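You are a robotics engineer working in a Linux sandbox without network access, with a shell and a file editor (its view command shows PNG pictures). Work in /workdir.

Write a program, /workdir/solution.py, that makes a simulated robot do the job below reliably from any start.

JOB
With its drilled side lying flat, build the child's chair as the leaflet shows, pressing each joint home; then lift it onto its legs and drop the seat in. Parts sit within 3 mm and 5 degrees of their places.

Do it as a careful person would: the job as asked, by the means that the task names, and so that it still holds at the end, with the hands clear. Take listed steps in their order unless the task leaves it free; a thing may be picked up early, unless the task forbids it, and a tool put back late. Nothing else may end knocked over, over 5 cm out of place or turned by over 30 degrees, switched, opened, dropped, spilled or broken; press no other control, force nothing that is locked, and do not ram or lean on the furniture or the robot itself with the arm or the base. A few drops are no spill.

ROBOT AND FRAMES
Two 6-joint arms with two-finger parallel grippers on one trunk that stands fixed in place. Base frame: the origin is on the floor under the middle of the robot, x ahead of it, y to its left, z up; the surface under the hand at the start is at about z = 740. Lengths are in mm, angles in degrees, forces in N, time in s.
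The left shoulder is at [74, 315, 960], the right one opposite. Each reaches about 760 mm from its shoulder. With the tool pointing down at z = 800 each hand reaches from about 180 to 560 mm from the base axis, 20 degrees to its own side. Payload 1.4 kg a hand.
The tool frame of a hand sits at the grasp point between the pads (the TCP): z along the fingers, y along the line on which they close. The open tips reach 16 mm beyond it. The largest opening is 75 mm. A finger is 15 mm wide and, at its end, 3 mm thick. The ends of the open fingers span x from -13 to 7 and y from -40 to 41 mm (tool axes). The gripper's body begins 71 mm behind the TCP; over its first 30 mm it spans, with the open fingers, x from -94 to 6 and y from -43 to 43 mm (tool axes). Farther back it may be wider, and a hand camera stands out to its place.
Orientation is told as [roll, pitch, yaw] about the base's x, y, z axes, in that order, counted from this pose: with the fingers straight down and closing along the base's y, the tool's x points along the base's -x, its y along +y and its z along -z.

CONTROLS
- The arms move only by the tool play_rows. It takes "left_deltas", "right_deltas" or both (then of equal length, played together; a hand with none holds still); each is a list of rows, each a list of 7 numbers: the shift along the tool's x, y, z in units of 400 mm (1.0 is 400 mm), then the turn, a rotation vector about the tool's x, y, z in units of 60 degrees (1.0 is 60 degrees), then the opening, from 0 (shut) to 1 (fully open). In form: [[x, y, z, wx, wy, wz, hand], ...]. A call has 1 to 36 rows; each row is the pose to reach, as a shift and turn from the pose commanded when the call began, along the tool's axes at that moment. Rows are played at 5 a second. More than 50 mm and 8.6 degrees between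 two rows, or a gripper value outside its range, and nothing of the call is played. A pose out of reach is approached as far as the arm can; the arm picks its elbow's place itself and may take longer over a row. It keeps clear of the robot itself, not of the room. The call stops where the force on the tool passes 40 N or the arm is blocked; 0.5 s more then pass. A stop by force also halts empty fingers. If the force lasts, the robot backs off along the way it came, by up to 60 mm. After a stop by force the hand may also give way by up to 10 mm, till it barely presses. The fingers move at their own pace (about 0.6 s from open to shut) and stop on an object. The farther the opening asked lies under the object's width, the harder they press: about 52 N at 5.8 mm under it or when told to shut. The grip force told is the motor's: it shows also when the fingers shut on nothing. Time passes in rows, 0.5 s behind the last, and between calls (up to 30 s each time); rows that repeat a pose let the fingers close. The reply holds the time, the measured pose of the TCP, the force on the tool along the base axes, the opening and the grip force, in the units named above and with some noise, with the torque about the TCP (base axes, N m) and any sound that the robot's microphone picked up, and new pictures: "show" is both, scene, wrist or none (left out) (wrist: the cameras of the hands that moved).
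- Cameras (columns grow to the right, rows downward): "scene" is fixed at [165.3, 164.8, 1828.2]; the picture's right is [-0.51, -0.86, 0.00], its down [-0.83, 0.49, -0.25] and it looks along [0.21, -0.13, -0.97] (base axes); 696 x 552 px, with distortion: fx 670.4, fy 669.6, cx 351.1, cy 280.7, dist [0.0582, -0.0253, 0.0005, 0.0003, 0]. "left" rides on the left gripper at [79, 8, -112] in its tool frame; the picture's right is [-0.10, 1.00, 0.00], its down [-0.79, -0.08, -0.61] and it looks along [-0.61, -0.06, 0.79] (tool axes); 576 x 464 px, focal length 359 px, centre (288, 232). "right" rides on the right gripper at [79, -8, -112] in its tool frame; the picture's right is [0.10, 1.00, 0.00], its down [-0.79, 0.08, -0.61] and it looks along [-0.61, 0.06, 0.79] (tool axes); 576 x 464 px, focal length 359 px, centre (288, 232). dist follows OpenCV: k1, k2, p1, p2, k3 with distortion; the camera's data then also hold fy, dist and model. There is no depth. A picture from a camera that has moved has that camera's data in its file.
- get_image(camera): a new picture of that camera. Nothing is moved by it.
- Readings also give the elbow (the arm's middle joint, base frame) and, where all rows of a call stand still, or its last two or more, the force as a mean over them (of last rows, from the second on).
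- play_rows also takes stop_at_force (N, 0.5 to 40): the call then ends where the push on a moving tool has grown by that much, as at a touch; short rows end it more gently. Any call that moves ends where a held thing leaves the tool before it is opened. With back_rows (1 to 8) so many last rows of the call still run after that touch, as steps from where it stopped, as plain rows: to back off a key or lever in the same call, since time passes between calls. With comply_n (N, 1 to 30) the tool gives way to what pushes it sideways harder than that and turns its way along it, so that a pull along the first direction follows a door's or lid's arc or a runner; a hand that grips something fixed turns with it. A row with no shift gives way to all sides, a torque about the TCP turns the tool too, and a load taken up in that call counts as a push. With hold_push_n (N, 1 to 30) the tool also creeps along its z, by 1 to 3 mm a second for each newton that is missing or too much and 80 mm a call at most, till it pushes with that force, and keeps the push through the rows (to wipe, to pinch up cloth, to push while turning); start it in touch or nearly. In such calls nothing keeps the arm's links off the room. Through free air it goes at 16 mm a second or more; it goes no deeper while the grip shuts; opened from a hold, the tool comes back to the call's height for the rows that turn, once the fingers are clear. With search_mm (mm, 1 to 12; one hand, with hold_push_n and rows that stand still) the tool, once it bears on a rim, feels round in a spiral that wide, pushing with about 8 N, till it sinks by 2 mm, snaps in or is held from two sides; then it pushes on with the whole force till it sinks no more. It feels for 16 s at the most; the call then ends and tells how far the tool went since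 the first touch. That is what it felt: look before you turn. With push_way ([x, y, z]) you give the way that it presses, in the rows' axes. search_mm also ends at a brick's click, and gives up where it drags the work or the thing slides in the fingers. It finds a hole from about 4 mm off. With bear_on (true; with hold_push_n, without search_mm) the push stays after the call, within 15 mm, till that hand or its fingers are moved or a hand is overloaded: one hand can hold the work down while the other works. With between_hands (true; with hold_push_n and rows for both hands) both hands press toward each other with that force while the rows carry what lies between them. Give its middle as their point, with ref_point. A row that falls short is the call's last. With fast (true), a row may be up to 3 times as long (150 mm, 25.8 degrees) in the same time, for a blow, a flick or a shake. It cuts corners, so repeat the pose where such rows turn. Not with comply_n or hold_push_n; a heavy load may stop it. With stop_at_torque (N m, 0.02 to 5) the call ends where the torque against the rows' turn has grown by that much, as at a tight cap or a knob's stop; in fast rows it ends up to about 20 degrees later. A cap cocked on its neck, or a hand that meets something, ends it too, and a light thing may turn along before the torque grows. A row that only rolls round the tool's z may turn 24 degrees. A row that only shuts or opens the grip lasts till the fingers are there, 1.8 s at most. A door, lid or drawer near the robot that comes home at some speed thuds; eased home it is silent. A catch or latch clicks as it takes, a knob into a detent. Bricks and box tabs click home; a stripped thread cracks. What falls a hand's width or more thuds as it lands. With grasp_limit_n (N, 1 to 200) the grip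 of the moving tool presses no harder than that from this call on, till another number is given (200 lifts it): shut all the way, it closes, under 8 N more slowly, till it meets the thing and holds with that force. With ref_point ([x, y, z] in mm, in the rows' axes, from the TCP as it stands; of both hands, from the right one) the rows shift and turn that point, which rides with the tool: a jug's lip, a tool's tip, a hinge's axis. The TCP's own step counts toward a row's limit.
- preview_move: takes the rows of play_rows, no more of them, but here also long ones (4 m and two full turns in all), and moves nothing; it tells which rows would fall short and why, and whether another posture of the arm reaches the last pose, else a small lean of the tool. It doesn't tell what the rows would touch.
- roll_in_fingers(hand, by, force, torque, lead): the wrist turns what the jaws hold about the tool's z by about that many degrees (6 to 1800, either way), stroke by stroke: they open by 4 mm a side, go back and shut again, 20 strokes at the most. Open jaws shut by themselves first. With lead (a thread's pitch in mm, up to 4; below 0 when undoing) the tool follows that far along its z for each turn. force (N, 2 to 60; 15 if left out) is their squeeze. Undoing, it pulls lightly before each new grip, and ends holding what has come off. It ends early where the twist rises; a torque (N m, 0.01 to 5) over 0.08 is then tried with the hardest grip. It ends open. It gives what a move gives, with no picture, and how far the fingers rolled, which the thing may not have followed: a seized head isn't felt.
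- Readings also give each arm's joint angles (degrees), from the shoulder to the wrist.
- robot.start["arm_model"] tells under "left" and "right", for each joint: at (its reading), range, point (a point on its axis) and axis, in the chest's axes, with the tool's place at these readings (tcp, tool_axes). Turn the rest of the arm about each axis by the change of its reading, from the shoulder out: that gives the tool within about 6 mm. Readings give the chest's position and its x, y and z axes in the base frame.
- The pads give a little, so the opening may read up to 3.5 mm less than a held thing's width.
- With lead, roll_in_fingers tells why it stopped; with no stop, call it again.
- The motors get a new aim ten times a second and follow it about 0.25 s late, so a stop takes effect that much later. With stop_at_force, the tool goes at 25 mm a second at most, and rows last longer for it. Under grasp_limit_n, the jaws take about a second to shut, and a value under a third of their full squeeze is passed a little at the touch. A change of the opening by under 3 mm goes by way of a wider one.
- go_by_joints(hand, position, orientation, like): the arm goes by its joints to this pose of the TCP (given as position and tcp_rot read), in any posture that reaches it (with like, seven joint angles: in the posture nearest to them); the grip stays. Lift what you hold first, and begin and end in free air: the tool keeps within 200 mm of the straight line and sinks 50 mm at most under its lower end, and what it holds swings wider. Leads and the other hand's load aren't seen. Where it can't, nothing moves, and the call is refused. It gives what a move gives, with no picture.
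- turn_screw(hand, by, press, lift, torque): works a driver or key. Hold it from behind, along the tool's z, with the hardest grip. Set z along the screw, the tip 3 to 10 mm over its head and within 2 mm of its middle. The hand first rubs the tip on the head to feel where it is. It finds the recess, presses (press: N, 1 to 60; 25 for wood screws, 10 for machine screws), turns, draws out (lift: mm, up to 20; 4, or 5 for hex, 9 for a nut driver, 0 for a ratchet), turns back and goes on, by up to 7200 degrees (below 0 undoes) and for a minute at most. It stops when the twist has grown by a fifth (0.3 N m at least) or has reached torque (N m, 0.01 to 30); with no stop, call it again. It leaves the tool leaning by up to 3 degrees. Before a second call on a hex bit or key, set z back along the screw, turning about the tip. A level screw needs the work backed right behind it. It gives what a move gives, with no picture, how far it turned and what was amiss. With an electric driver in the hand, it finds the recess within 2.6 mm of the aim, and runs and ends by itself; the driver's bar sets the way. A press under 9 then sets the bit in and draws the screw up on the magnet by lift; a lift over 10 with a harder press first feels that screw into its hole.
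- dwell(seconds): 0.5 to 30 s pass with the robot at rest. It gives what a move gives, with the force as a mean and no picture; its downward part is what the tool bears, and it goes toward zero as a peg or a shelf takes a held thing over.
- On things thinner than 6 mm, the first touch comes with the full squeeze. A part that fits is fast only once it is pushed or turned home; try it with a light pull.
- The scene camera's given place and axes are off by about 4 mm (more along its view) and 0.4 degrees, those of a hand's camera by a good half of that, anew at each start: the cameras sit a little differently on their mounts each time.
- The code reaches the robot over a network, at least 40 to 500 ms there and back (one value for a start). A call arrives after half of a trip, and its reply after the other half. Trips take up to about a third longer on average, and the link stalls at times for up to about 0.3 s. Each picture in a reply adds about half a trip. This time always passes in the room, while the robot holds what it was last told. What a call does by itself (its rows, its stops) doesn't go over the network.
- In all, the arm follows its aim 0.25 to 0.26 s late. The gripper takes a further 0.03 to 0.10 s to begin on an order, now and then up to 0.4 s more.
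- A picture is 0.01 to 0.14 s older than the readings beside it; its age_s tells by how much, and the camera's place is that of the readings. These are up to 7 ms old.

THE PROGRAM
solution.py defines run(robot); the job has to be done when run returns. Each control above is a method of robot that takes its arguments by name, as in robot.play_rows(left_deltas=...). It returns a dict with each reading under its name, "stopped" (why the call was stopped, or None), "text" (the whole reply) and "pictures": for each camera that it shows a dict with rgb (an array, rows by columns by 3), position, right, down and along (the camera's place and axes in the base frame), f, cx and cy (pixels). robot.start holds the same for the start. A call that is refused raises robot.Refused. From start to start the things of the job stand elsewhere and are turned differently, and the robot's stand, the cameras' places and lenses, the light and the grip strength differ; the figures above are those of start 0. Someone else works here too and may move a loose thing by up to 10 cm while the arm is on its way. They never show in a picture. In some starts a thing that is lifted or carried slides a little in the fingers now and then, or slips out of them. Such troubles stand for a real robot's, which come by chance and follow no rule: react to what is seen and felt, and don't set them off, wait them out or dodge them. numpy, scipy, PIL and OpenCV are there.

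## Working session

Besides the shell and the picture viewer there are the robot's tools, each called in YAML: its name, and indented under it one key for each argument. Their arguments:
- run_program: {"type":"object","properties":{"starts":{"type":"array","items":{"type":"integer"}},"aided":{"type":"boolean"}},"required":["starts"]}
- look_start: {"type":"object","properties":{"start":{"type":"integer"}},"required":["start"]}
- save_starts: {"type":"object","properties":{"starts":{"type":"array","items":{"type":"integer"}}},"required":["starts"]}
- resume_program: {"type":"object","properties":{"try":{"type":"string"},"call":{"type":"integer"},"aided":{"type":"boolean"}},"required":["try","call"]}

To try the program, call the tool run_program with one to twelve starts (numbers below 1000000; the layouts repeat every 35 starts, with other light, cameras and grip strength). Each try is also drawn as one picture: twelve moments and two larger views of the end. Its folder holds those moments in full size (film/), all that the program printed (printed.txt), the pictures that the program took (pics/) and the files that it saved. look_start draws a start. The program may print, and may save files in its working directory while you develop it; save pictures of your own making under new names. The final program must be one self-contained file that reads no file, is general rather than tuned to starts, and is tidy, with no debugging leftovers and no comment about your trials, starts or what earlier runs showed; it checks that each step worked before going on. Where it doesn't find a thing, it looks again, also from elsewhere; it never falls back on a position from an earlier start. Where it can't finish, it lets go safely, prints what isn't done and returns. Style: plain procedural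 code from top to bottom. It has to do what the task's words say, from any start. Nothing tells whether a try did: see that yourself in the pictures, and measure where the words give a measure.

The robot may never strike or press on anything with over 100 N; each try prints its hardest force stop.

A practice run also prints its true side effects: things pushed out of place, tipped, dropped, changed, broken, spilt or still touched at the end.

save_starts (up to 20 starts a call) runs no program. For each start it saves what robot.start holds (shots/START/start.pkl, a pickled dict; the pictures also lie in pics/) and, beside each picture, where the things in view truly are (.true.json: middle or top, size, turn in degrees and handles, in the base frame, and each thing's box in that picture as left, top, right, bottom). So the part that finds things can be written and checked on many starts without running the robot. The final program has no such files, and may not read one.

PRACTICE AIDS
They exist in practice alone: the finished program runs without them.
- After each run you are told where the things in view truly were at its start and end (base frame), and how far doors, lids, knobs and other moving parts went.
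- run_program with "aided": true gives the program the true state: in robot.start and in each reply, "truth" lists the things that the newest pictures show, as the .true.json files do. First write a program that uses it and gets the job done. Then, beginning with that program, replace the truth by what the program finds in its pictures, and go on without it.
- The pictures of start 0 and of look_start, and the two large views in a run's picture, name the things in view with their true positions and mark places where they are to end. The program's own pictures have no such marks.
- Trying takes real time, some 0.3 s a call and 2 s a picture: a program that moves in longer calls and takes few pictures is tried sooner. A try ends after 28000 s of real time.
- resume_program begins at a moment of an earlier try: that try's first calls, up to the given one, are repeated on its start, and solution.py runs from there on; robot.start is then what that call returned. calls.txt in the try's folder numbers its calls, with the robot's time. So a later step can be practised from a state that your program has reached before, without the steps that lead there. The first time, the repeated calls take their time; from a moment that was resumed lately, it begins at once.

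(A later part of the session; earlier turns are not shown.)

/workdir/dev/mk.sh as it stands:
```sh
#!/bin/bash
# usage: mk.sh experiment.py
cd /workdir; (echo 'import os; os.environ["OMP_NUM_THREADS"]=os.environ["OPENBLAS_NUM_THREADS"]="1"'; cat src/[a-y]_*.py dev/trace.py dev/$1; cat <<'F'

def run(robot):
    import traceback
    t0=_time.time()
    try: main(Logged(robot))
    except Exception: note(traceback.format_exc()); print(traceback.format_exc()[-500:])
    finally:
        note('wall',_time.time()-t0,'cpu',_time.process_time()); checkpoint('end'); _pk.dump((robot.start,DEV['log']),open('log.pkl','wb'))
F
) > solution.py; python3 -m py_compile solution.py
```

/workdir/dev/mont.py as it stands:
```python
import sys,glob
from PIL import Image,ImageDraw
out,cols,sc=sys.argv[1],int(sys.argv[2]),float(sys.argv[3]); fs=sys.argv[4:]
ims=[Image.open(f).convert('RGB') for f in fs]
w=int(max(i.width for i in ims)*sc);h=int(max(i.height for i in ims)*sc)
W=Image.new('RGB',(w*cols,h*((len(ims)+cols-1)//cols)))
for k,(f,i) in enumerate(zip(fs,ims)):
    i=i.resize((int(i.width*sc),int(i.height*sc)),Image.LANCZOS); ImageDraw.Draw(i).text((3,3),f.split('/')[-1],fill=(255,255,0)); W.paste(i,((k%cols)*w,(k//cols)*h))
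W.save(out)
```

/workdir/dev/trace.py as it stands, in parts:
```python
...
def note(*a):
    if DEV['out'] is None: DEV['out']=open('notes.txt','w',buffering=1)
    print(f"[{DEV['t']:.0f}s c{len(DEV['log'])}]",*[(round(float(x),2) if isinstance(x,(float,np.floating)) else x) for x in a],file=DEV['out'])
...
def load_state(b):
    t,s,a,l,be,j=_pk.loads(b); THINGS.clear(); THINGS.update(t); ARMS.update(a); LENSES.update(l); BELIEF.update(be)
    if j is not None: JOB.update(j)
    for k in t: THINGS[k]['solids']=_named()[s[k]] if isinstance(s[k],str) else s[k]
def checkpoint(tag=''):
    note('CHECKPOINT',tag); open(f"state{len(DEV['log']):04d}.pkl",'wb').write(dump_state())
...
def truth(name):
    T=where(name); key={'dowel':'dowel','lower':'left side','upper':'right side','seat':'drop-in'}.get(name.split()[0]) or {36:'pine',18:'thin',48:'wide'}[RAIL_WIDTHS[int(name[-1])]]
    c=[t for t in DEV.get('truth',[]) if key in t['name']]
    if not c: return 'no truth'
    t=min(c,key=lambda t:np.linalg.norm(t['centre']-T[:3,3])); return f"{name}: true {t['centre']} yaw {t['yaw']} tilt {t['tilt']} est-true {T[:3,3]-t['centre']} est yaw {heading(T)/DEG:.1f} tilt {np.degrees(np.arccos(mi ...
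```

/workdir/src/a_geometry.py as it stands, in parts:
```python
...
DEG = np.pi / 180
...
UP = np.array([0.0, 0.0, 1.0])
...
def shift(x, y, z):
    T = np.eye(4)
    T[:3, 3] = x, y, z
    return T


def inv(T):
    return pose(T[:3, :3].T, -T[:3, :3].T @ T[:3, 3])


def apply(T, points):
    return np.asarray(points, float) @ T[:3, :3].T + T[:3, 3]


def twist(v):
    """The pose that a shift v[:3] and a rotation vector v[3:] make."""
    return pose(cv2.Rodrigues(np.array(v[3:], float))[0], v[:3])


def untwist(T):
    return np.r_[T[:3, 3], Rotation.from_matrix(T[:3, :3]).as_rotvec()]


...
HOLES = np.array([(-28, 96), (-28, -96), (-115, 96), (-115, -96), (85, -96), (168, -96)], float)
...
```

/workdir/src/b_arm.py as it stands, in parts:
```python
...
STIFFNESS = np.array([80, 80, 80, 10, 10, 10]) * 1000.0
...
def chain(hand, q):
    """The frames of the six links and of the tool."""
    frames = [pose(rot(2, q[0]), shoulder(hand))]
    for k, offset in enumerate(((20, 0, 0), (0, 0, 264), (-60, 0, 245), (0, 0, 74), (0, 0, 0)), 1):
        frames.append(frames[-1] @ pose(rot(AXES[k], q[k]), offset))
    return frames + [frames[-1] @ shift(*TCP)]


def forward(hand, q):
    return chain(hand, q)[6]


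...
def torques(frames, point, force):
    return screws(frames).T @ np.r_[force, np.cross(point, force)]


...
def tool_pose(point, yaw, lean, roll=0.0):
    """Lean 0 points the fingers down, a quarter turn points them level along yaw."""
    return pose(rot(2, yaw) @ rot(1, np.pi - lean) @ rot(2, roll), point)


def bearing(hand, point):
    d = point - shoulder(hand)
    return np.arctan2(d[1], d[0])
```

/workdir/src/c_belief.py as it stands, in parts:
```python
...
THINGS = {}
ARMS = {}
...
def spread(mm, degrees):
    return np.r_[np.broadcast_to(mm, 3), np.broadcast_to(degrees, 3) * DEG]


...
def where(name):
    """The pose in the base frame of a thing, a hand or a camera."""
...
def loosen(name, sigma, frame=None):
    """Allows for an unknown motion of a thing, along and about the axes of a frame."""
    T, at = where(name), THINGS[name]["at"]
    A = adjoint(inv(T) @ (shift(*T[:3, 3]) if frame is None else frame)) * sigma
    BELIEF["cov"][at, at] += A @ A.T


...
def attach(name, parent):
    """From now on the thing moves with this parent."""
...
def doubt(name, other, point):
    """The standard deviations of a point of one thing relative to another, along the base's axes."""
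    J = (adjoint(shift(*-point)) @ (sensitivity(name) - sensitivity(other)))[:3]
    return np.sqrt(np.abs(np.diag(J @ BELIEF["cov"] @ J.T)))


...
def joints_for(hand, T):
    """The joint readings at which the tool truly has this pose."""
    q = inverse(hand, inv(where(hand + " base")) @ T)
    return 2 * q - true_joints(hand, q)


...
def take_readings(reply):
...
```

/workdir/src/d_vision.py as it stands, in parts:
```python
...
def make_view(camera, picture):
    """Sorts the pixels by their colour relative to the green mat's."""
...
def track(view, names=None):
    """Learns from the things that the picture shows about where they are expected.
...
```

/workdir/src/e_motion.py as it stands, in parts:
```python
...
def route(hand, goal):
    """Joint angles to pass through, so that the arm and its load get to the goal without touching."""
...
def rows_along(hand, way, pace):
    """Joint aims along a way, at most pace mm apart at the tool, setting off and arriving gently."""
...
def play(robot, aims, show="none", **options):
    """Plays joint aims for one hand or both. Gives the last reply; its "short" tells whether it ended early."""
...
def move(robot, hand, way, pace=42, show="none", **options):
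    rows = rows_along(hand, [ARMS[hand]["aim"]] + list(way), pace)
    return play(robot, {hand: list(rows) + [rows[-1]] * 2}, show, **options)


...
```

```bash
cd /workdir; cat src/d_vision.py
```

```text
# ---------------------------------------------------------------- seeing

FINGER_EDGES = np.array([[(7, 2.93, 9.2), (7, 6.51, -10.82)], [(7, 9.23, -18.48), (7, 21.17, -46.93)],
                         [(-44.2, 1.48, -30.29), (-26.27, 0.25, -10.71)]])


def above(x, limit, softness):
    return 0.5 + 0.5 * np.tanh((x - limit) / softness)


def make_view(camera, picture):
    """Sorts the pixels by their colour relative to the green mat's."""
    rgb = picture["rgb"].astype(np.float32)
    logs = np.log(cv2.GaussianBlur(rgb, (0, 0), 0.9) + 6)
    tones = np.dstack([logs.mean(2), logs[..., 0] - logs[..., 1], logs[..., 1] - logs[..., 2]])
    lens, few = LENSES[camera], tones[::3, ::3].reshape(-1, 3)
    if lens["mat"] is None:
        green = few[(few[:, 2] - few[:, 1] > 0.22) & (few[:, 2] > -0.02)]
    else:
        green = few[(np.abs(few - lens["mat"]) < (0.7, 0.05, 0.06)).all(1)]
    if len(green) > 1500 or lens["mat"] is None:
        lens["mat"] = np.r_[np.percentile(green[:, 0], 60), np.median(green[:, 1:], axis=0)]
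    light, red, yellow = np.moveaxis(tones - lens["mat"].astype(np.float32), 2, 0)
    mat = (1 - above(red, 0.085, 0.04)) * above(light, -1.05, 0.15)
    pale = above(red + yellow, 0.23, 0.06) * (1 - mat) * above(light, -0.95, 0.15)
    dark = (1 - mat) * (1 - pale) * above(-light, 0.5, 0.15)
    wood = pale * above(red + yellow, 0.37, 0.04)
    return {"camera": camera, "rgb": rgb, "kinds": np.dstack([1 - mat, dark, pale, wood]), "light": light,
            "f": np.array([picture["f"], picture.get("fy", picture["f"])]), "dist": picture.get("dist", np.zeros(5)),
            "centre": np.array([picture["cx"], picture["cy"]]) - 0.5, "T": where(camera + " camera"),
            "robot": present_arm("left") + present_arm("right")}


def project(view, points):
    x, y = points[..., 0] / points[..., 2], points[..., 1] / points[..., 2]
    k1, k2, p1, p2, k3 = view["dist"]
    r = x * x + y * y
    s = 1 + r * (k1 + r * (k2 + r * k3)) + BELIEF["mean"][LENSES[view["camera"]]["at"]][0]
    return view["centre"] + view["f"] * np.stack([x * s + 2 * p1 * x * y + p2 * (r + 2 * x * x),
                                                  y * s + p1 * (r + 2 * y * y) + 2 * p2 * x * y], -1)


def in_picture(view, points):
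    ahead = (points[..., 2] > 30) & (np.abs(points[..., :2]).max(-1) < points[..., 2])
    pixels = project(view, np.where(ahead[..., None], points, 1))
    return ahead & (pixels > 5).all(-1) & (pixels < np.array(view["rgb"].shape[1::-1]) - 6).all(-1), pixels


def sample(image, pixels):
    return cv2.remap(image, pixels.astype(np.float32), None, cv2.INTER_LINEAR, borderMode=cv2.BORDER_REPLICATE)


def cast(shapes, eye, rays):
    """For each ray: at what multiple of its length it first meets a solid, and that solid's colour."""
    depth, colour = np.full(len(rays), np.inf), np.full(len(rays), MAT)
    units = rays / np.linalg.norm(rays, axis=1)[:, None]
    for T, solids in shapes:
        local_eye = apply(inv(T), eye)
        for s in solids:
            to = apply(T, s["middle"]) - eye
            beside = to @ to - s["radius"] ** 2
            near = np.flatnonzero(units @ to > np.sqrt(beside)) if beside > 0 else np.arange(len(rays))
            rate = (s["planes"][:, :3] @ T[:3, :3].T) @ rays[near].T + 1e-12
            t = -(s["planes"][:, :3] @ local_eye + s["planes"][:, 3])[:, None] / rate
            enter, leave = np.where(rate < 0, t, -np.inf).max(0), np.where(rate > 0, t, np.inf).min(0)
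            hit = (enter < leave) & (enter > 0) & (enter < depth[near])
            depth[near[hit]], colour[near[hit]] = enter[hit], s["colour"]
    return depth, colour


def edge_points(name, eye, focal):
    """Rows of point, direction, colour and weight along the edges of a thing that face the eye."""
    rows = []
    for s in THINGS[name]["solids"]:
        if s["colour"] == OTHER:
            continue
        facing = (s["planes"][:, :3] @ eye + s["planes"][:, 3] > 0)[s["edges"][:, 2:]].sum(1)
        p, q = s["corners"][s["edges"][(facing == 1) | (facing == 2) & (len(s["planes"]) == 6), :2].T]
        length = np.linalg.norm(q - p, axis=1)
        pixels = length * focal / np.maximum(np.linalg.norm((p + q) / 2 - eye, axis=1), 120)
        counts = (pixels / np.clip(pixels / 12, 3, 7)).astype(int) + 1
        k = np.repeat(np.arange(len(p)), counts)
        t = (np.arange(len(k)) - (np.cumsum(counts) - counts)[k] + 0.5) / counts[k]
        rows.append(np.c_[p[k] + t[:, None] * (q - p)[k], ((q - p) / length[:, None])[k], np.full(len(k), s["colour"]),
                          (np.minimum(pixels / 8, np.sqrt(pixels / 8)) / counts)[k]])
    return np.vstack(rows)


def outline(view, names):
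    """The points of these things at which the picture should show a change of colour."""
    camera = where(view["camera"] + " camera")
    rows = []
    for k, name in enumerate(names):
        M = inv(camera) @ where(name)
        E = edge_points(name, inv(M)[:3, 3], view["f"][0])
        rows.append(np.c_[apply(M, E[:, :3]), E[:, 3:6] @ M[:3, :3].T, E[:, 6:], np.full(len(E), k)])
    E = np.vstack(rows)
    E = E[in_picture(view, E[:, :3])[0]]
    X = E[:, :3]
    pixels = project(view, X)
    normals = (project(view, X + E[:, 3:6]) - pixels)[:, ::-1] * (1, -1)
    normals /= np.linalg.norm(normals, axis=1)[:, None] + 1e-9
    aside = np.pad(normals, ((0, 0), (0, 1))) * X[:, 2:] / view["f"][0]
    rays = np.vstack([X + k * aside for k in (0, -3, -0.2, 0.2, 3, -6, 6)]) @ camera[:3, :3].T
    shapes = [(where(n), THINGS[n]["solids"]) for n in bodies()] + present_arm("left") + present_arm("right")
    depth, colour = (a.reshape(7, -1) for a in cast(shapes, camera[:3, 3], rays))
    own = colour == E[:, 6]
    beyond = np.where(own[2], colour[3], colour[2])
    good = ((depth[0] > 1 - 0.5 / X[:, 2]) & (colour[1] == colour[2]) & (colour[3] == colour[4]) & (own[2] != own[3])
            & (colour != OTHER).all(0) & ((E[:, 6] != CARD) | (beyond == MAT)))
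    normals[own[3]] *= -1
    kind = np.where(E[:, 6] == DARK, 1, np.where(beyond == CARD, 3, 2))
    found = {"X": X, "pixels": pixels, "normals": normals, "kind": kind, "weight": E[:, 7], "owner": E[:, 8].astype(int)}
    return {key: value[good] for key, value in found.items()}


def pixel_rates(view, X, ways):
    """How far points move in the picture, along the given ways, with a small motion in the camera's frame."""
    g = np.c_[ways, -(ways * X[:, :2]).sum(1) / X[:, 2]] * view["f"][0] / X[:, 2:]
    return np.c_[g, np.cross(X, g)]


def find_edges(view, pixels, normals, kind, reach):
    """How far along each normal the colour kind ends, and whether such an end was found."""
    t = np.arange(-2 * reach - 8, 2 * reach + 9) / 2
    lines = pixels[:, None] + t[:, None] * normals[:, None]
    along, each = (normals[:, ::-1] * (1, -1))[:, None], np.arange(len(pixels))
    own = sample(view["kinds"], lines)[each, :, kind]
    rgb = np.mean([sample(view["rgb"], lines + k * along) for k in (-1.5, -0.5, 0.5, 1.5)], axis=0)
    fit = own[:, 3:-13] * (1 - own[:, 13:-3])
    slope = np.linalg.norm(rgb[:, 10:-6] - rgb[:, 6:-10], axis=2)
    slope = np.minimum(slope / (slope * (fit > 0.3) + 1e-3).max(1)[:, None], 1)
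    best = (np.minimum(fit, 0.5) * (0.5 + slope) * (1 - 0.3 * (t[8:-8] / reach) ** 2)).argmax(1)
    around = rgb[each[:, None], best[:, None] + np.arange(17)]
    change = around[:, 12:15].mean(1) - around[:, 2:5].mean(1)
    steep = np.einsum("ntc,nc->nt", around[:, 4:-2] - around[:, 2:-4], change)
    steep = np.maximum(steep - 0.3 * steep.max(1)[:, None], 0)
    return t[best + 8] + steep @ np.arange(-2.5, 3, 0.5) / (steep.sum(1) + 1e-9), fit[each, best] > 0.3


def rough_match(view, line, root):
    """Tries random values of the unknowns, root @ z, and gives the z whose outline fits best."""
    some = RANDOM.permutation(len(line["X"]))[:260]
    X, pixels, normals, kind, owner = (line[key][some] for key in ("X", "pixels", "normals", "kind", "owner"))
    motion = root[:-3].reshape(-1, 6, root.shape[1])[owner]
    rates = np.stack([np.einsum("ni,nij->jn", pixel_rates(view, X, np.tile(way, (len(X), 1))), motion)
                      for way in np.eye(2)], -1)
    best, each = np.zeros((1, root.shape[1])), np.arange(len(X))
    for width, step in ((1.2, 6), (0.5, 5), (0.25, 4), (0.1, 3)):
        tries = np.repeat(best, 1500 // len(best), axis=0)
        tries = np.vstack([best, tries + width * RANDOM.normal(size=tries.shape) * RANDOM.uniform(0.3, 1.3, (len(tries), 1))])
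        at = pixels + np.tensordot(tries, rates, 1)
        inside, outside = (sample(view["kinds"], at + s * step * normals)[:, each, kind] for s in (-1, 1))
        best = tries[np.argsort(-(inside * (1 - outside)).sum(1))[:12]]
    return best[0]


def match(view, names):
    """Fits the unknowns to a picture. Gives the new mean and covariance and, for each thing in
    sight, the share of its outline that was found. The belief itself is left as it was."""
    prior, cov = BELIEF["mean"].copy(), BELIEF["cov"]
    camera, lens = view["camera"] + " camera", LENSES[view["camera"]]["at"]
    result, reach = (prior, cov, {}), None
    for round_ in range(7):
        line = outline(view, names)
        n = len(line["X"])
        if n < 6:
            break
        into, own = adjoint(inv(where(camera))), sensitivity(camera)
        G = np.vstack([into @ (sensitivity(name) - own) for name in names] + [np.eye(len(prior))[lens]])
        S = G @ cov @ G.T
        A = np.zeros((n, len(G)))
        A[np.arange(n)[:, None], 6 * line["owner"][:, None] + np.arange(6)] = pixel_rates(view, line["X"], line["normals"])
        A[:, -3:] = np.c_[((line["pixels"] - view["centre"]) * line["normals"]).sum(1), line["kind"] == 1, line["kind"] > 1]
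        if reach is None:
            unsure = np.sqrt(np.percentile(((A @ S) * A).sum(1), 98))
            reach = int(np.clip(3 * unsure + 2, 4, 14))
            if unsure > 5:
                values, vectors = np.linalg.eigh(S)
                values, vectors = values[values > 1e-11], vectors[:, values > 1e-11]
                z = rough_match(view, line, vectors * np.sqrt(values))
                BELIEF["mean"] = prior + cov @ G.T @ (vectors / np.sqrt(values)) @ z
                continue
        offsets, found = find_edges(view, line["pixels"], line["normals"], line["kind"], reach)
        offsets -= A[:, -2:] @ BELIEF["mean"][lens][1:]
        misfit, total = offsets, offsets + A @ G @ (BELIEF["mean"] - prior)
        noise = np.hypot(0.45, 0.15 * view["f"][0] / line["X"][:, 2])
        for k in range(8):
            w = found * line["weight"] / noise ** 2 / (1 + (misfit / np.maximum(reach / 1.5 ** k, 1.5 * noise)) ** 2) ** 2
            H = A.T @ (A * w[:, None])
            gain = np.linalg.inv(np.eye(len(S)) + H @ S)
            pull = gain @ (A.T @ (w * total))
            misfit = total - A @ S @ pull
        BELIEF["mean"] = prior + cov @ G.T @ pull
        hits = found & (np.abs(misfit) < 2.5 * noise)
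        result = (BELIEF["mean"], cov - cov @ G.T @ gain @ H @ G @ cov,
                  {name: hits[line["owner"] == k].mean() for k, name in enumerate(names) if (line["owner"] == k).sum() >= 6})
        if reach <= 4 and np.percentile(np.abs(offsets - misfit), 98) < 2:
            break
        reach = max(reach // 2, 3)
    BELIEF["mean"] = prior
    return result


def adopt(mean, cov):
    BELIEF.update(mean=mean, cov=(cov + cov.T) / 2)
    for thing in THINGS.values():
        thing["T"] = thing["T"] @ twist(mean[thing["at"]])
        mean[thing["at"]] = 0


def track(view, names=None):
    """Learns from the things that the picture shows about where they are expected.
    Gives the share of each one's outline that was found."""
    if names is None:
        names = [name for name in bodies() if THINGS[name]["solids"][0]["colour"] != OTHER]
    shares = {}
    while names:
        mean, cov, seen = match(view, names)
        shares.update(seen)
        poor = [name for name in seen if seen[name] < 0.5]
        if all(THINGS[name]["solids"] is DOWEL and THINGS[name]["parent"] not in ARMS for name in poor) and len(poor) < len(seen):
            adopt(mean, cov)
            break
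        names = [name for name in seen if name not in poor]
    view["T"] = where(view["camera"] + " camera")
    trace_view(view, shares)  #DEV
    return shares


def sight_fingers(view):
    """Finds how a hand's camera sits on its mount from the outline of the fingers."""
    hand = view["camera"]
    prior, cov, at = BELIEF["mean"].copy(), BELIEF["cov"], THINGS[hand + " camera"]["at"]
    lines = np.array([(np.linspace(a, b, 12)[::s] + (0, ARMS[hand]["gap"] / 2, 0)) * (1, s, 1)
                      for s in (-1, 1) for a, b in FINGER_EDGES])
    for reach in (18, 12, 8, 5, 3, 3):
        X = apply(inv(where(hand + " camera")) @ where(hand), lines)
        pixels = project(view, X)
        normals = np.repeat((pixels[:, -1] - pixels[:, 0])[:, ::-1] * (1, -1), 12, axis=0)
        normals /= np.linalg.norm(normals, axis=1)[:, None]
        offsets, found = find_edges(view, pixels.reshape(-1, 2), normals, np.zeros(len(normals), int), reach)
        A = -pixel_rates(view, X.reshape(-1, 3), normals)[found]
        noise = np.diag(0.6 * (1 + (offsets[found] * 4 / reach) ** 2))
        gain = cov[:, at] @ A.T @ np.linalg.inv(A @ cov[at, at] @ A.T + noise)
        BELIEF["mean"] = prior + gain @ (offsets[found] + A @ BELIEF["mean"][at])
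    if (found & (np.abs(offsets) < 0.7)).sum() >= 30:
        adopt(BELIEF["mean"], cov - gain @ A @ cov[at])
    else:
        BELIEF["mean"] = prior


GRID = np.stack(np.meshgrid(np.arange(100, 860, 2.0), np.arange(-720, 660, 2.0), indexing="ij"), -1)


def slice_at(views, height, layer):
    """A map of a level plane: the least value of a picture layer among the views that see each
    place, and where any of them sees."""
    points = np.dstack([GRID, np.full(GRID.shape[:2], height)])
    least = np.full(GRID.shape[:2], np.inf, np.float32)
    for view in views:
        seen, pixels = in_picture(view, apply(inv(view["T"]), points))
        eye, few = view["T"][:3, 3], points[::4, ::4]
        hidden = cast(view["robot"] + [(np.eye(4), TRUNK)], eye, few.reshape(-1, 3) - eye)[0] < 1
        hidden = cv2.dilate(hidden.reshape(few.shape[:2]).astype(np.uint8), np.ones((3, 3)))
        seen &= np.kron(hidden, np.ones((4, 4)))[:seen.shape[0], :seen.shape[1]] == 0
        least = np.where(seen, np.minimum(least, sample(layer(view), pixels)), least)
    return np.where(np.isfinite(least), least, 0), np.isfinite(least)


def footprint(T, solids, size, origin, grow=0):
    """The solids from above, drawn on a grid of 2 mm."""
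    image = np.zeros(size, np.uint8)
    for s in solids:
        cells = (apply(T, s["corners"])[:, 1::-1] - origin[::-1]) / 2
        cv2.fillConvexPoly(image, cv2.convexHull(np.round(cells * 16).astype(np.int32)), 1, shift=4)
    return cv2.dilate(image, np.ones((2 * grow + 1,) * 2)).astype(np.float32)


def likely_poses(views, name, rest, count, turn=2 * np.pi):
    """Where on the table a thing that rests in the pose rest, turned any way, fits the views best."""
    solids = [s for s in THINGS[name]["solids"] if s["colour"] != OTHER][:1 if name == "tray" else 4]
    corners = apply(rest, np.vstack([s["corners"] for s in solids]))
    height = corners[:, 2].max() - 2
    free = np.ones(GRID.shape[:2], np.float32)
    for other in bodies():
        low = [s for s in THINGS[other]["solids"] if other != name and s["colour"] != OTHER
               and apply(where(other), s["corners"])[:, 2].min() < height + 60]
        free *= 1 - footprint(where(other), low, free.shape, GRID[0, 0], 1)
    maps = {}
    for kind in {min(s["colour"], PALE) for s in solids}:
        values, seen = slice_at(views, height, lambda view: view["kinds"][..., kind].copy())
        maps[kind] = np.where(seen, values, 0.4).astype(np.float32) * free
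    half = int(np.linalg.norm(corners[:, :2], axis=1).max() / 2) + 6
    size, origin = (2 * half + 1,) * 2, np.full(2, -2.0 * half)
    best, best_yaw = np.zeros(free.shape, np.float32), np.zeros(free.shape)
    for yaw in np.arange(0, turn, max(3 * DEG, 3 / half)):
        T, score = pose(rot(2, yaw)) @ rest, 0
        for kind, values in maps.items():
            same = [s for s in solids if min(s["colour"], PALE) == kind]
            body = footprint(T, same, size, origin)
            rim = footprint(T, same, size, origin, 4) - body
            score = score + cv2.filter2D(values, -1, body / body.sum() - 0.7 * rim / rim.sum()) / len(maps)
        best_yaw[score > best] = yaw
        best = np.maximum(best, score)
    poses = []
    for _ in range(count):
        cell = np.unravel_index(best.argmax(), best.shape)
        if best[cell] > 0.35:
            poses.append((best[cell], pose(rot(2, best_yaw[cell]), (*GRID[cell], 0)) @ rest))
        best[np.linalg.norm(GRID - GRID[cell], axis=2) < 26] = 0
    return poses
```

View /workdir/start0/pics/000_scene.png

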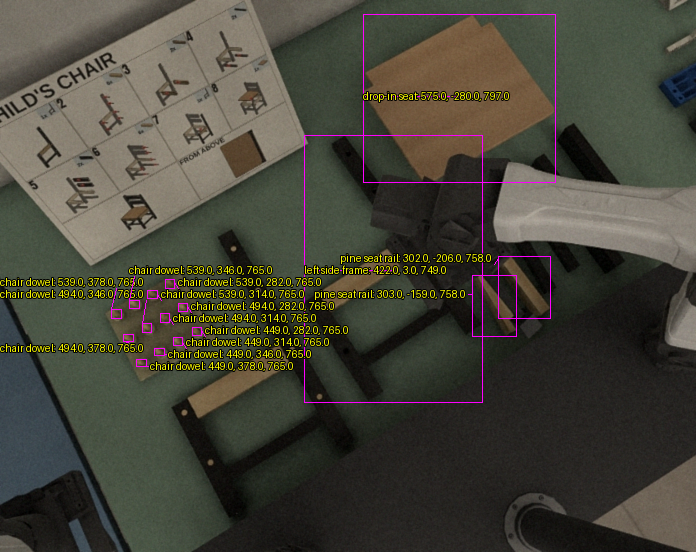

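```bash
cd /workdir; ls runs/005_start0 | head -40; cat runs/005_start0/calls.txt | head -14 | cut -c1-200; cat > dev/h1.py <<'E'
def travel(robot,hand,q,show='none'): return move(robot,hand,route(hand,q),show=show)
def see(r,h): return track(make_view(h,r['pictures'][h]))
DB=np.array([.35,.75,.8,.55,.5,.55])*DEG*(1,1,-1,1,-1,1)
def settle(robot,h,q,show='none',n=3,amp=1):
    arm=ARMS[h]
    for k in range(n):
        g=q+arm.setdefault('bias',np.zeros(6))
        r=play(robot,{h:list(rows_along(h,[arm['aim'],g],20))+[g+amp*a*DB for a in [2,-1.7,1.4,-1.1,.8,-.5]]+[g,g]},show=show if k==n-1 else 'none')
        arm['bias']=arm['aim']-arm['q']
        note('settle',forward(h,arm['q'])[:3,3]-forward(h,q)[:3,3],(arm['q']-q)/DEG)
    return r
def line(h,A,B,n):
    v=untwist(inv(A)@B); return [joints_for(h,A@twist(v*t))+ARMS[h]['bias'] for t in np.arange(1,n+1)/n]
def status(h,tag=''):
    a=ARMS[h]; note(tag,'pos',where(h)[:3,3],'F',a['force'],'gap',a['gap'],'aim-q',(a['aim']-a['q'])/DEG)
E
cat > dev/e4.py <<'E'
exec(open('/workdir/dev/h1.py').read())
def main(robot):
    load_state(open('/workdir/runs/005_start0/state0012.pkl','rb').read()); take_readings(robot.start)
    h='left'; arm=ARMS[h]
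    d=min([n for n in THINGS if n.startswith('dowel')],key=lambda n:where(n)[0,3]+where(n)[1,3])
    lean=25*DEG
    def grasp():
        p=apply(where(d),(0,0,12)); return tool_pose(p,bearing(h,p),lean)@shift(0,0,-8)
    arm['opening']=24
    see(travel(robot,h,joints_for(h,shift(0,0,70)@grasp()),'wrist'),h)
    see(settle(robot,h,joints_for(h,shift(0,0,25)@grasp()),'wrist',2),h)
    note(truth(d))
    rows=line(h,shift(0,0,25)@grasp(),grasp(),4); r=play(robot,{h:rows+rows[-1:]*2}); note('err',where(h)[:3,3]-grasp()[:3,3])
    see(settle(robot,h,joints_for(h,grasp()),'wrist',2,.6),h); note('err',where(h)[:3,3]-grasp()[:3,3]); status(h)
    arm['opening']=0
    r=play(robot,{h:[arm['aim']]*4}); status(h,'closed'); note(r['text'])
    attach(d,h); loosen(d,spread((.3,1,.3),1.5),where(h))
    A=where(h); rows=line(h,A,shift(0,0,60)@A,8); r=play(robot,{h:rows+rows[-1:]*2},'wrist'); status(h,'lifted'); see(r,h); note(truth(d)); note(THINGS[d]['T'])
    checkpoint('held')
    def goal(z):
        p=apply(where('lower'),(*HOLES[0],9+z)); tip=THINGS[d]['T']@shift(0,0,-20)
        T=tool_pose(p,bearing(h,p),lean); a=T[:3,:3]@tip[:3,2]; T[:3,:3]=Rotation.from_rotvec(np.cross(a,UP)).as_matrix()@T[:3,:3]
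        T[:3,3]=p-T[:3,:3]@tip[:3,3]; return T
    see(travel(robot,h,joints_for(h,goal(30)),'wrist'),h)
    see(settle(robot,h,joints_for(h,goal(8)),'wrist',2),h); note(truth(d),truth('lower'))
    see(settle(robot,h,joints_for(h,goal(6)),'wrist',1),h)
    def rel():
        M=inv(where('lower'))@where(d); return apply(M,(0,0,-20))-(*HOLES[0],9),M[:2,2]/DEG
    note('rel',*rel(),doubt(d,'lower',apply(where(d),(0,0,-20))))
    checkpoint('above')
    for z in (3,0,-3,-6,-9,-12):
        q=joints_for(h,goal(z))+arm['bias']; r=play(robot,{h:[q]*3},'wrist'); status(h,z); note('rel',*rel()); note(truth(d))
    for F in (5,10,15,20,25,30,35):
        fr=chain(h,arm['q']); q=joints_for(h,goal(rel()[0][2]))+arm['bias']+torques(fr,apply(fr[6]@THINGS[d]['T'],(0,0,-20)),-UP*F)/STIFFNESS
        r=play(robot,{h:list(np.linspace(arm['aim'],q,4)[1:])+[q]*3},'wrist'); status(h,F); note('rel',*rel()); note(truth(d))
        if r['short']: break
    q=arm['q']+arm['bias']; r=play(robot,{h:list(np.linspace(arm['aim'],q,8)[1:])+[q]*3},'wrist'); status(h,'relaxed'); note('rel',*rel()); note(truth(d))
    attach(d,'lower'); loosen(d,spread(1,2)); arm['opening']=24
    r=play(robot,{h:[arm['aim']]*3}); A=where(h); rows=line(h,A,shift(0,0,50)@A,6); r=play(robot,{h:rows+rows[-1:]*2},'wrist'); see(r,h); note('rel',*rel()); note(truth(d))
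E
dev/mk.sh e4.py
```

```text
calls.txt
film
film.png
log.pkl
notes.txt
pics
printed.txt
solution.py
state0012.pkl
state0054.pkl
v001_scene.jpg
v002_scene.jpg
v003_scene.jpg
v004_scene.jpg
v005_left.jpg
v006_left.jpg
v007_left.jpg
v008_left.jpg
v009_right.jpg
v010_right.jpg
v011_right.jpg
v012_right.jpg
v013_left.jpg
1 4.2 s play_rows
2 4.3 s get_image
3 18.1 s play_rows
4 22.0 s play_rows
5 27.4 s play_rows
6 31.0 s play_rows
7 35.4 s play_rows
8 40.2 s play_rows
9 44.2 s play_rows
10 49.4 s play_rows
11 52.3 s play_rows
12 58.0 s play_rows
13 62.3 s play_rows
14 64.0 s play_rows
```

resume_program:
  try: "005_start0"
  call: 12
  aided: true

```text
start 0: the program ran to its end; ended at 117 s after 28 calls; force stops 1, the hardest at 40 N; side effects: none; picture: runs/006_start0/film.png
truly, at the start (base frame, mm): left side frame middle [422.0, 3.0, 749.0], turned -87.0 degrees; chair dowel middle [449.0, 378.0, 765.0], turned -90.0 degrees; chair dowel middle [449.0, 346.0, 765.0], turned -90.0 degrees; chair dowel middle [449.0, 314.0, 765.0], turned -90.0 degrees; chair dowel middle [449.0, 282.0, 765.0], turned -90.0 degrees; chair dowel middle [494.0, 378.0, 765.0], turned -90.0 degrees; chair dowel middle [494.0, 346.0, 765.0], turned -90.0 degrees; chair dowel middle [494.0, 314.0, 765.0], turned -90.0 degrees; chair dowel middle [494.0, 282.0, 765.0], turned -90.0 degrees; chair dowel middle [539.0, 378.0, 765.0], turned -90.0 degrees; chair dowel middle [539.0, 346.0, 765.0], turned -90.0 degrees; chair dowel middle [539.0, 314.0, 765.0], turned -90.0 degrees; chair dowel middle [539.0, 282.0, 765.0], turned -90.0 degrees; drop-in seat middle [575.0, -280.0, 797.0], turned -90.0 degrees; pine seat rail middle [303.0, -159.0, 758.0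], turned -93.0 degrees; pine seat rail middle [302.0, -206.0, 758.0], turned -87.0 degrees
truly, at the end (base frame, mm): left side frame middle [414.0, 11.0, 749.0], turned -84.0 degrees; chair dowel middle [449.0, 378.0, 765.0], turned -90.0 degrees; chair dowel middle [449.0, 346.0, 765.0], turned -90.0 degrees; chair dowel middle [449.0, 314.0, 765.0], turned -90.0 degrees; chair dowel middle [377.0, 104.0, 764.0], turned -117.0 degrees; chair dowel middle [494.0, 378.0, 765.0], turned -90.0 degrees; chair dowel middle [494.0, 346.0, 765.0], turned -90.0 degrees; chair dowel middle [494.0, 314.0, 765.0], turned -90.0 degrees; chair dowel middle [494.0, 282.0, 765.0], turned -90.0 degrees; chair dowel middle [539.0, 378.0, 765.0], turned -90.0 degrees; chair dowel middle [539.0, 346.0, 765.0], turned -90.0 degrees; chair dowel middle [539.0, 314.0, 765.0], turned -90.0 degrees; chair dowel middle [539.0, 282.0, 765.0], turned -90.0 degrees; drop-in seat middle [575.0, -280.0, 797.0], turned -90.0 degrees; pine seat rail middle [303.0, -159.0, 758.0], turned -93.0 degrees; pine seat rail middle [302.0, -206.0, 758.0], turned -87.0 degrees
```

```bash
cd /workdir; cat runs/006_start0/notes.txt | cut -c1-260; ls runs/006_start0 runs/006_start0/pics
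```

```text
[62s c1]   view 1 left 14 tray:0.19
[66s c2] settle [-1.86 -2.22 -2.65] [-0.41  0.02  0.77 -0.88 -0.09  0.22]
[68s c3] settle [ 0.84  0.08 -0.15] [ 0.03  0.23 -0.34  0.23  0.04  0.07]
[68s c3]   view 2 left 13 tray:0.39
[68s c3] dowel 0: true [449.0, 282.0, 765.0] yaw -90.0 tilt 0 est-true [-0.31 -0.89  0.12] est yaw -0.0 tilt 0.1
[70s c4] err [2.25 0.03 3.45]
[73s c5] settle [0.65 0.1  0.42] [ 0.02 -0.01 -0.07 -0.02  0.01  0.03]
[75s c6] settle [-0.05 -0.1   0.12] [-0.02  0.02 -0.1   0.18 -0.05 -0.1 ]
[75s c6]   view 3 left 13 tray:0.42
[75s c6] err [-0.27 -0.54  0.11]
[75s c6]  pos [445.06 280.74 784.47] F [-1.5  0.2  0.4] gap 24.5 aim-q [ 0.39 -0.26 -0.25  0.5   0.1  -0.22]
[77s c7] closed pos [445.06 280.88 784.67] F [ 0.19 -0.02  0.03] gap 6.5 aim-q [ 0.35 -0.22 -0.24  0.45  0.13 -0.16]
[77s c7] time: 77.0
left_position: [446.4, 280.7, 786.8]
left_tcp_rot: [-0.4, -26.5, -1.1]
left_force: [-0.4, 0.5, -0.4]
left_mean force: [0.19, -0.02, 0.03]
left_ft_torque: [0.0, 0.01, 0.02]
left_finger_gap: 6.5
left_grip_force: 51.9
left_joint angles: [2.8, 26.4, 0.0, 121.2, 5.9, 90.4, 1.5]
left_elbow: [197.0, 292.9, 1196.0]
right_position: [183.7, -513.6, 1185.0]
right_tcp_rot: [-0.3, -49.8, -59.4]
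right_force: [0.7, 0.3, -1.3]
right_mean force: [0.48, 0.24, -0.87]
right_ft_torque: [-0.02, 0.0, 0.03]
right_finger_gap: 74.9
right_grip_force: 0.1
right_joint angles: [-59.9, -24.8, 0.0, 84.9, 70.1, 89.9, -0.4]
right_elbow: [14.8, -221.9, 1199.9]
left joints allow a turn about the tool's z of: [120.0, -120.0]
chest position: [-0.0, -0.1, 959.8]
chest axes: [[1.0, 0.0, 0.0], [0.0, 1.0, 0.0], [0.0, 0.0, 1.0]]
[80s c8] lifted pos [443.33 281.2  841.66] F [ 0.11  0.07 -2.15] gap 6.5 aim-q [ 0.33 -0.57 -0.5   0.6   0.05 -0.33]
[80s c8]   view 4 left 13 tray:0.26 dowel 0:0.61
[80s c8] dowel 0: true [447.0, 281.0, 822.0] yaw -89.0 tilt 0 est-true [-1.02  0.05 -0.43] est yaw -0.1 tilt 1.6
[80s c8] [[-0.9   0.04 -0.44  5.48]
 [ 0.05  1.   -0.    0.15]
 [ 0.44 -0.02 -0.9  19.3 ]
 [ 0.    0.    0.    1.  ]]
[80s c8] CHECKPOINT held
[82s c9]   view 5 left 4 dowel 0:1.00
[86s c10] settle [-1.34  0.4  -0.04] [ 0.03 -0.15  0.19  0.1   0.16 -0.17]
[88s c11] settle [ 0.46 -0.   -0.24] [-0.01  0.02  0.08 -0.25 -0.13 -0.11]
[88s c11]   view 6 left 4 dowel 0:0.97
[88s c11] dowel 0: true [389.0, 97.0, 785.0] yaw -118.0 tilt 1 est-true [-0.58 -0.97  0.46] est yaw -29.2 tilt 0.4 lower: true [422.0, 3.0, 749.0] yaw -87.0 tilt 0 est-true [-0.81 -1.4   0.01] est yaw 3.0 tilt 0.0
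[91s c12] settle [-0.51  0.11 -0.45] [-0.06  0.03  0.06 -0.01 -0.05  0.08]
[91s c12]   view 7 left 4 dowel 0:0.97
[91s c12] rel [-0.82 -0.06  5.51] [ 0.02 -0.01] [0.31 0.23 0.28]
[91s c12] CHECKPOINT above
[92s c13] 3 pos [385.01  98.01 802.44] F [-1.69  0.83  1.27] gap 6.5 aim-q [ 0.35  0.11 -0.54  0.35  0.03 -0.24]
[92s c13] rel [-0.32  0.14  4.52] [ 0.02 -0.01]
[92s c13] dowel 0: true [388.0, 96.0, 783.0] yaw -118.0 tilt 0 est-true [-0.06  0.15 -0.49] est yaw -29.5 tilt 0.0
[93s c14] 0 pos [385.88  97.32 800.76] F [-0.53  0.05  1.82] gap 6.5 aim-q [ 0.4   0.23 -0.42  0.3   0.06 -0.2 ]
[93s c14] rel [ 0.64 -0.68  2.86] [-0.16  0.11]
[93s c14] dowel 0: true [389.0, 96.0, 781.0] yaw -118.0 tilt 0 est-true [-0.12 -0.58 -0.15] est yaw -29.5 tilt 0.2
[94s c15] -3 pos [386.8   96.67 798.1 ] F [ 0.33 -0.35  1.45] gap 6.5 aim-q [ 0.42  0.11 -0.11  0.14  0.07 -0.17]
[94s c15] rel [ 1.53 -1.38  0.2 ] [-0.17  0.12]
[94s c15] dowel 0: true [390.0, 95.0, 778.0] yaw -118.0 tilt 0 est-true [-0.2  -0.22  0.19] est yaw -29.4 tilt 0.2
[96s c16] -6 pos [387.23  96.51 796.62] F [-0.57  0.1   3.14] gap 6.5 aim-q [ 0.4   0.33 -0.03 -0.05  0.06 -0.18]
[96s c16] rel [ 2.01 -1.61 -1.27] [-0.26  0.19]
[96s c16] dowel 0: true [390.0, 95.0, 777.0] yaw -118.0 tilt 0 est-true [ 0.26 -0.41 -0.29] est yaw -29.4 tilt 0.3
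[97s c17] -9 pos [387.28  96.62 796.22] F [-1.18  0.63  5.27] gap 6.5 aim-q [ 0.35  0.73  0.13 -0.6   0.04 -0.21]
[97s c17] rel [ 2.06 -1.5  -1.67] [-0.26  0.18]
[97s c17] dowel 0: true [390.0, 95.0, 777.0] yaw -118.0 tilt 0 est-true [ 0.31 -0.3  -0.68] est yaw -29.5 tilt 0.3
[98s c18] -12 pos [387.    96.75 796.02] F [-1.62  0.9   6.72] gap 6.5 aim-q [ 0.36  1.22  0.21 -1.18  0.05 -0.21]
[98s c18] rel [ 1.8  -1.36 -1.87] [-0.26  0.19]
[98s c18] dowel 0: true [390.0, 95.0, 777.0] yaw -118.0 tilt 0 est-true [ 0.03 -0.17 -0.88] est yaw -29.5 tilt 0.3
[100s c19] 5 pos [378.36 102.11 788.31] F [ 0.41 -1.22  0.75] gap 6.5 aim-q [ 0.4   0.18  0.18  1.75  0.   -0.2 ]
[100s c19] rel [-7.96  5.43 -9.71] [ 1.76 -1.23]
[100s c19] dowel 0: true [381.0, 101.0, 769.0] yaw -118.0 tilt 2 est-true [-0.33 -0.36 -0.73] est yaw -29.5 tilt 2.1
[102s c20] 10 pos [373.84 104.86 782.88] F [-0.12  0.26  9.42] gap 6.5 aim-q [ 0.47  2.05  1.03  1.41  0.01 -0.19]
[102s c20] rel [-12.94   8.87 -15.17] [ 2.62 -1.89]
[102s c20] dowel 0: true [377.0, 104.0, 764.0] yaw -118.0 tilt 3 est-true [-1.17 -0.39 -1.21] est yaw -29.5 tilt 3.2
[104s c21] 15 pos [373.48 104.87 781.59] F [-1.33  1.24 18.69] gap 6.5 aim-q [ 0.54  3.92  2.11  1.67  0.05 -0.02]
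[104s c21] rel [-13.35   8.94 -16.45] [ 2.7  -1.94]
[104s c21] dowel 0: true [377.0, 104.0, 764.0] yaw -118.0 tilt 3 est-true [-1.55 -0.36 -2.5 ] est yaw -29.3 tilt 3.3
[106s c22] 20 pos [373.16 105.47 780.79] F [-1.56  0.37 23.78] gap 6.5 aim-q [ 0.37  5.42  2.68  3.33 -0.1  -0.07]
[106s c22] rel [-13.61   9.49 -17.25] [ 2.65 -1.83]
[106s c22] dowel 0: true [377.0, 104.0, 764.0] yaw -118.0 tilt 3 est-true [-1.86  0.21 -3.3 ] est yaw -29.4 tilt 3.2
[107s c23] 25 pos [369.61 106.72 776.42] F [-2.    1.48 26.22] gap 6.5 aim-q [ 0.62  6.2   3.38  4.69 -0.09  0.02]
[107s c23] rel [-17.58  11.3  -21.64] [ 3.35 -2.38]
[107s c23] dowel 0: true [377.0, 104.0, 764.0] yaw -118.0 tilt 3 est-true [-5.67  1.63 -7.7 ] est yaw -29.4 tilt 4.1
[109s c24] 30 pos [368.46 108.01 774.36] F [-2.71  0.96 34.28] gap 6.5 aim-q [ 0.46  7.85  4.1   4.73 -0.12 -0.02]
[109s c24] rel [-18.83  12.76 -23.69] [ 3.6  -2.54]
[109s c24] dowel 0: true [377.0, 104.0, 764.0] yaw -117.0 tilt 3 est-true [-6.9   2.98 -9.77] est yaw -29.4 tilt 4.4
[111s c25]    >> stopped in row 5 (left hand): the force on the tool passed its limit at 40 N (the readings are from after the stop); the commanded pose is now the measured one
[111s c25] 35 pos [374.51 104.12 783.24] F [-3.09  2.39 40.52] gap 6.5 aim-q [0. 0. 0. 0. 0. 0.]
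[111s c25] rel [-12.09   7.91 -14.79] [ 2.31 -1.62]
[111s c25] dowel 0: true [377.0, 104.0, 764.0] yaw -117.0 tilt 3 est-true [-0.39 -1.22 -0.82] est yaw -29.6 tilt 2.8
[113s c26] relaxed pos [374.97 105.01 783.55] F [-2.63  1.13  2.97] gap 6.5 aim-q [ 0.22 -0.1  -0.59  0.6   0.08 -0.11]
[113s c26] rel [-11.58   8.78 -14.48] [ 2.3  -1.62]
[113s c26] dowel 0: true [377.0, 104.0, 764.0] yaw -117.0 tilt 3 est-true [ 0.08 -0.33 -0.52] est yaw -29.5 tilt 2.8
[117s c28]   view 8 left 4 lower:0.02
[117s c28] rel [-12.19   8.77 -14.72] [ 2.05 -1.94]
[117s c28] dowel 0: true [377.0, 104.0, 764.0] yaw -117.0 tilt 0 est-true [-0.66 -0.53 -0.76] est yaw -29.8 tilt 2.8
[117s c28] wall 63.43 cpu 2.84
[117s c28] CHECKPOINT end
runs/006_start0:
calls.txt
film
film.png
log.pkl
notes.txt
pics
printed.txt
solution.py
state0008.pkl
state0012.pkl
state0028.pkl
v001_left.jpg
v002_left.jpg
v003_left.jpg
v004_left.jpg
v005_left.jpg
v006_left.jpg
v007_left.jpg
v008_left.jpg

runs/006_start0/pics:
020_left.json
020_left.png
023_left.json
023_left.png
027_left.json
027_left.png
029_left.json
029_left.png
031_left.json
031_left.png
034_left.json
034_left.png
035_left.json
035_left.png
036_left.json
036_left.png
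038_left.json
038_left.png
039_left.json
039_left.png
040_left.json
040_left.png
041_left.json
041_left.png
042_left.json
042_left.png
044_left.json
044_left.png
045_left.json
045_left.png
046_left.json
046_left.png
048_left.json
048_left.png
049_left.json
049_left.png
050_left.json
050_left.png
052_left.json
052_left.png
053_left.json
053_left.png
056_left.json
056_left.png
```

```bash
cd /workdir; python3 dev/mont.py v/m.png 2 0.8 runs/006_start0/v00{3,4,7,8}_left.jpg
```

```text
(no output)
```

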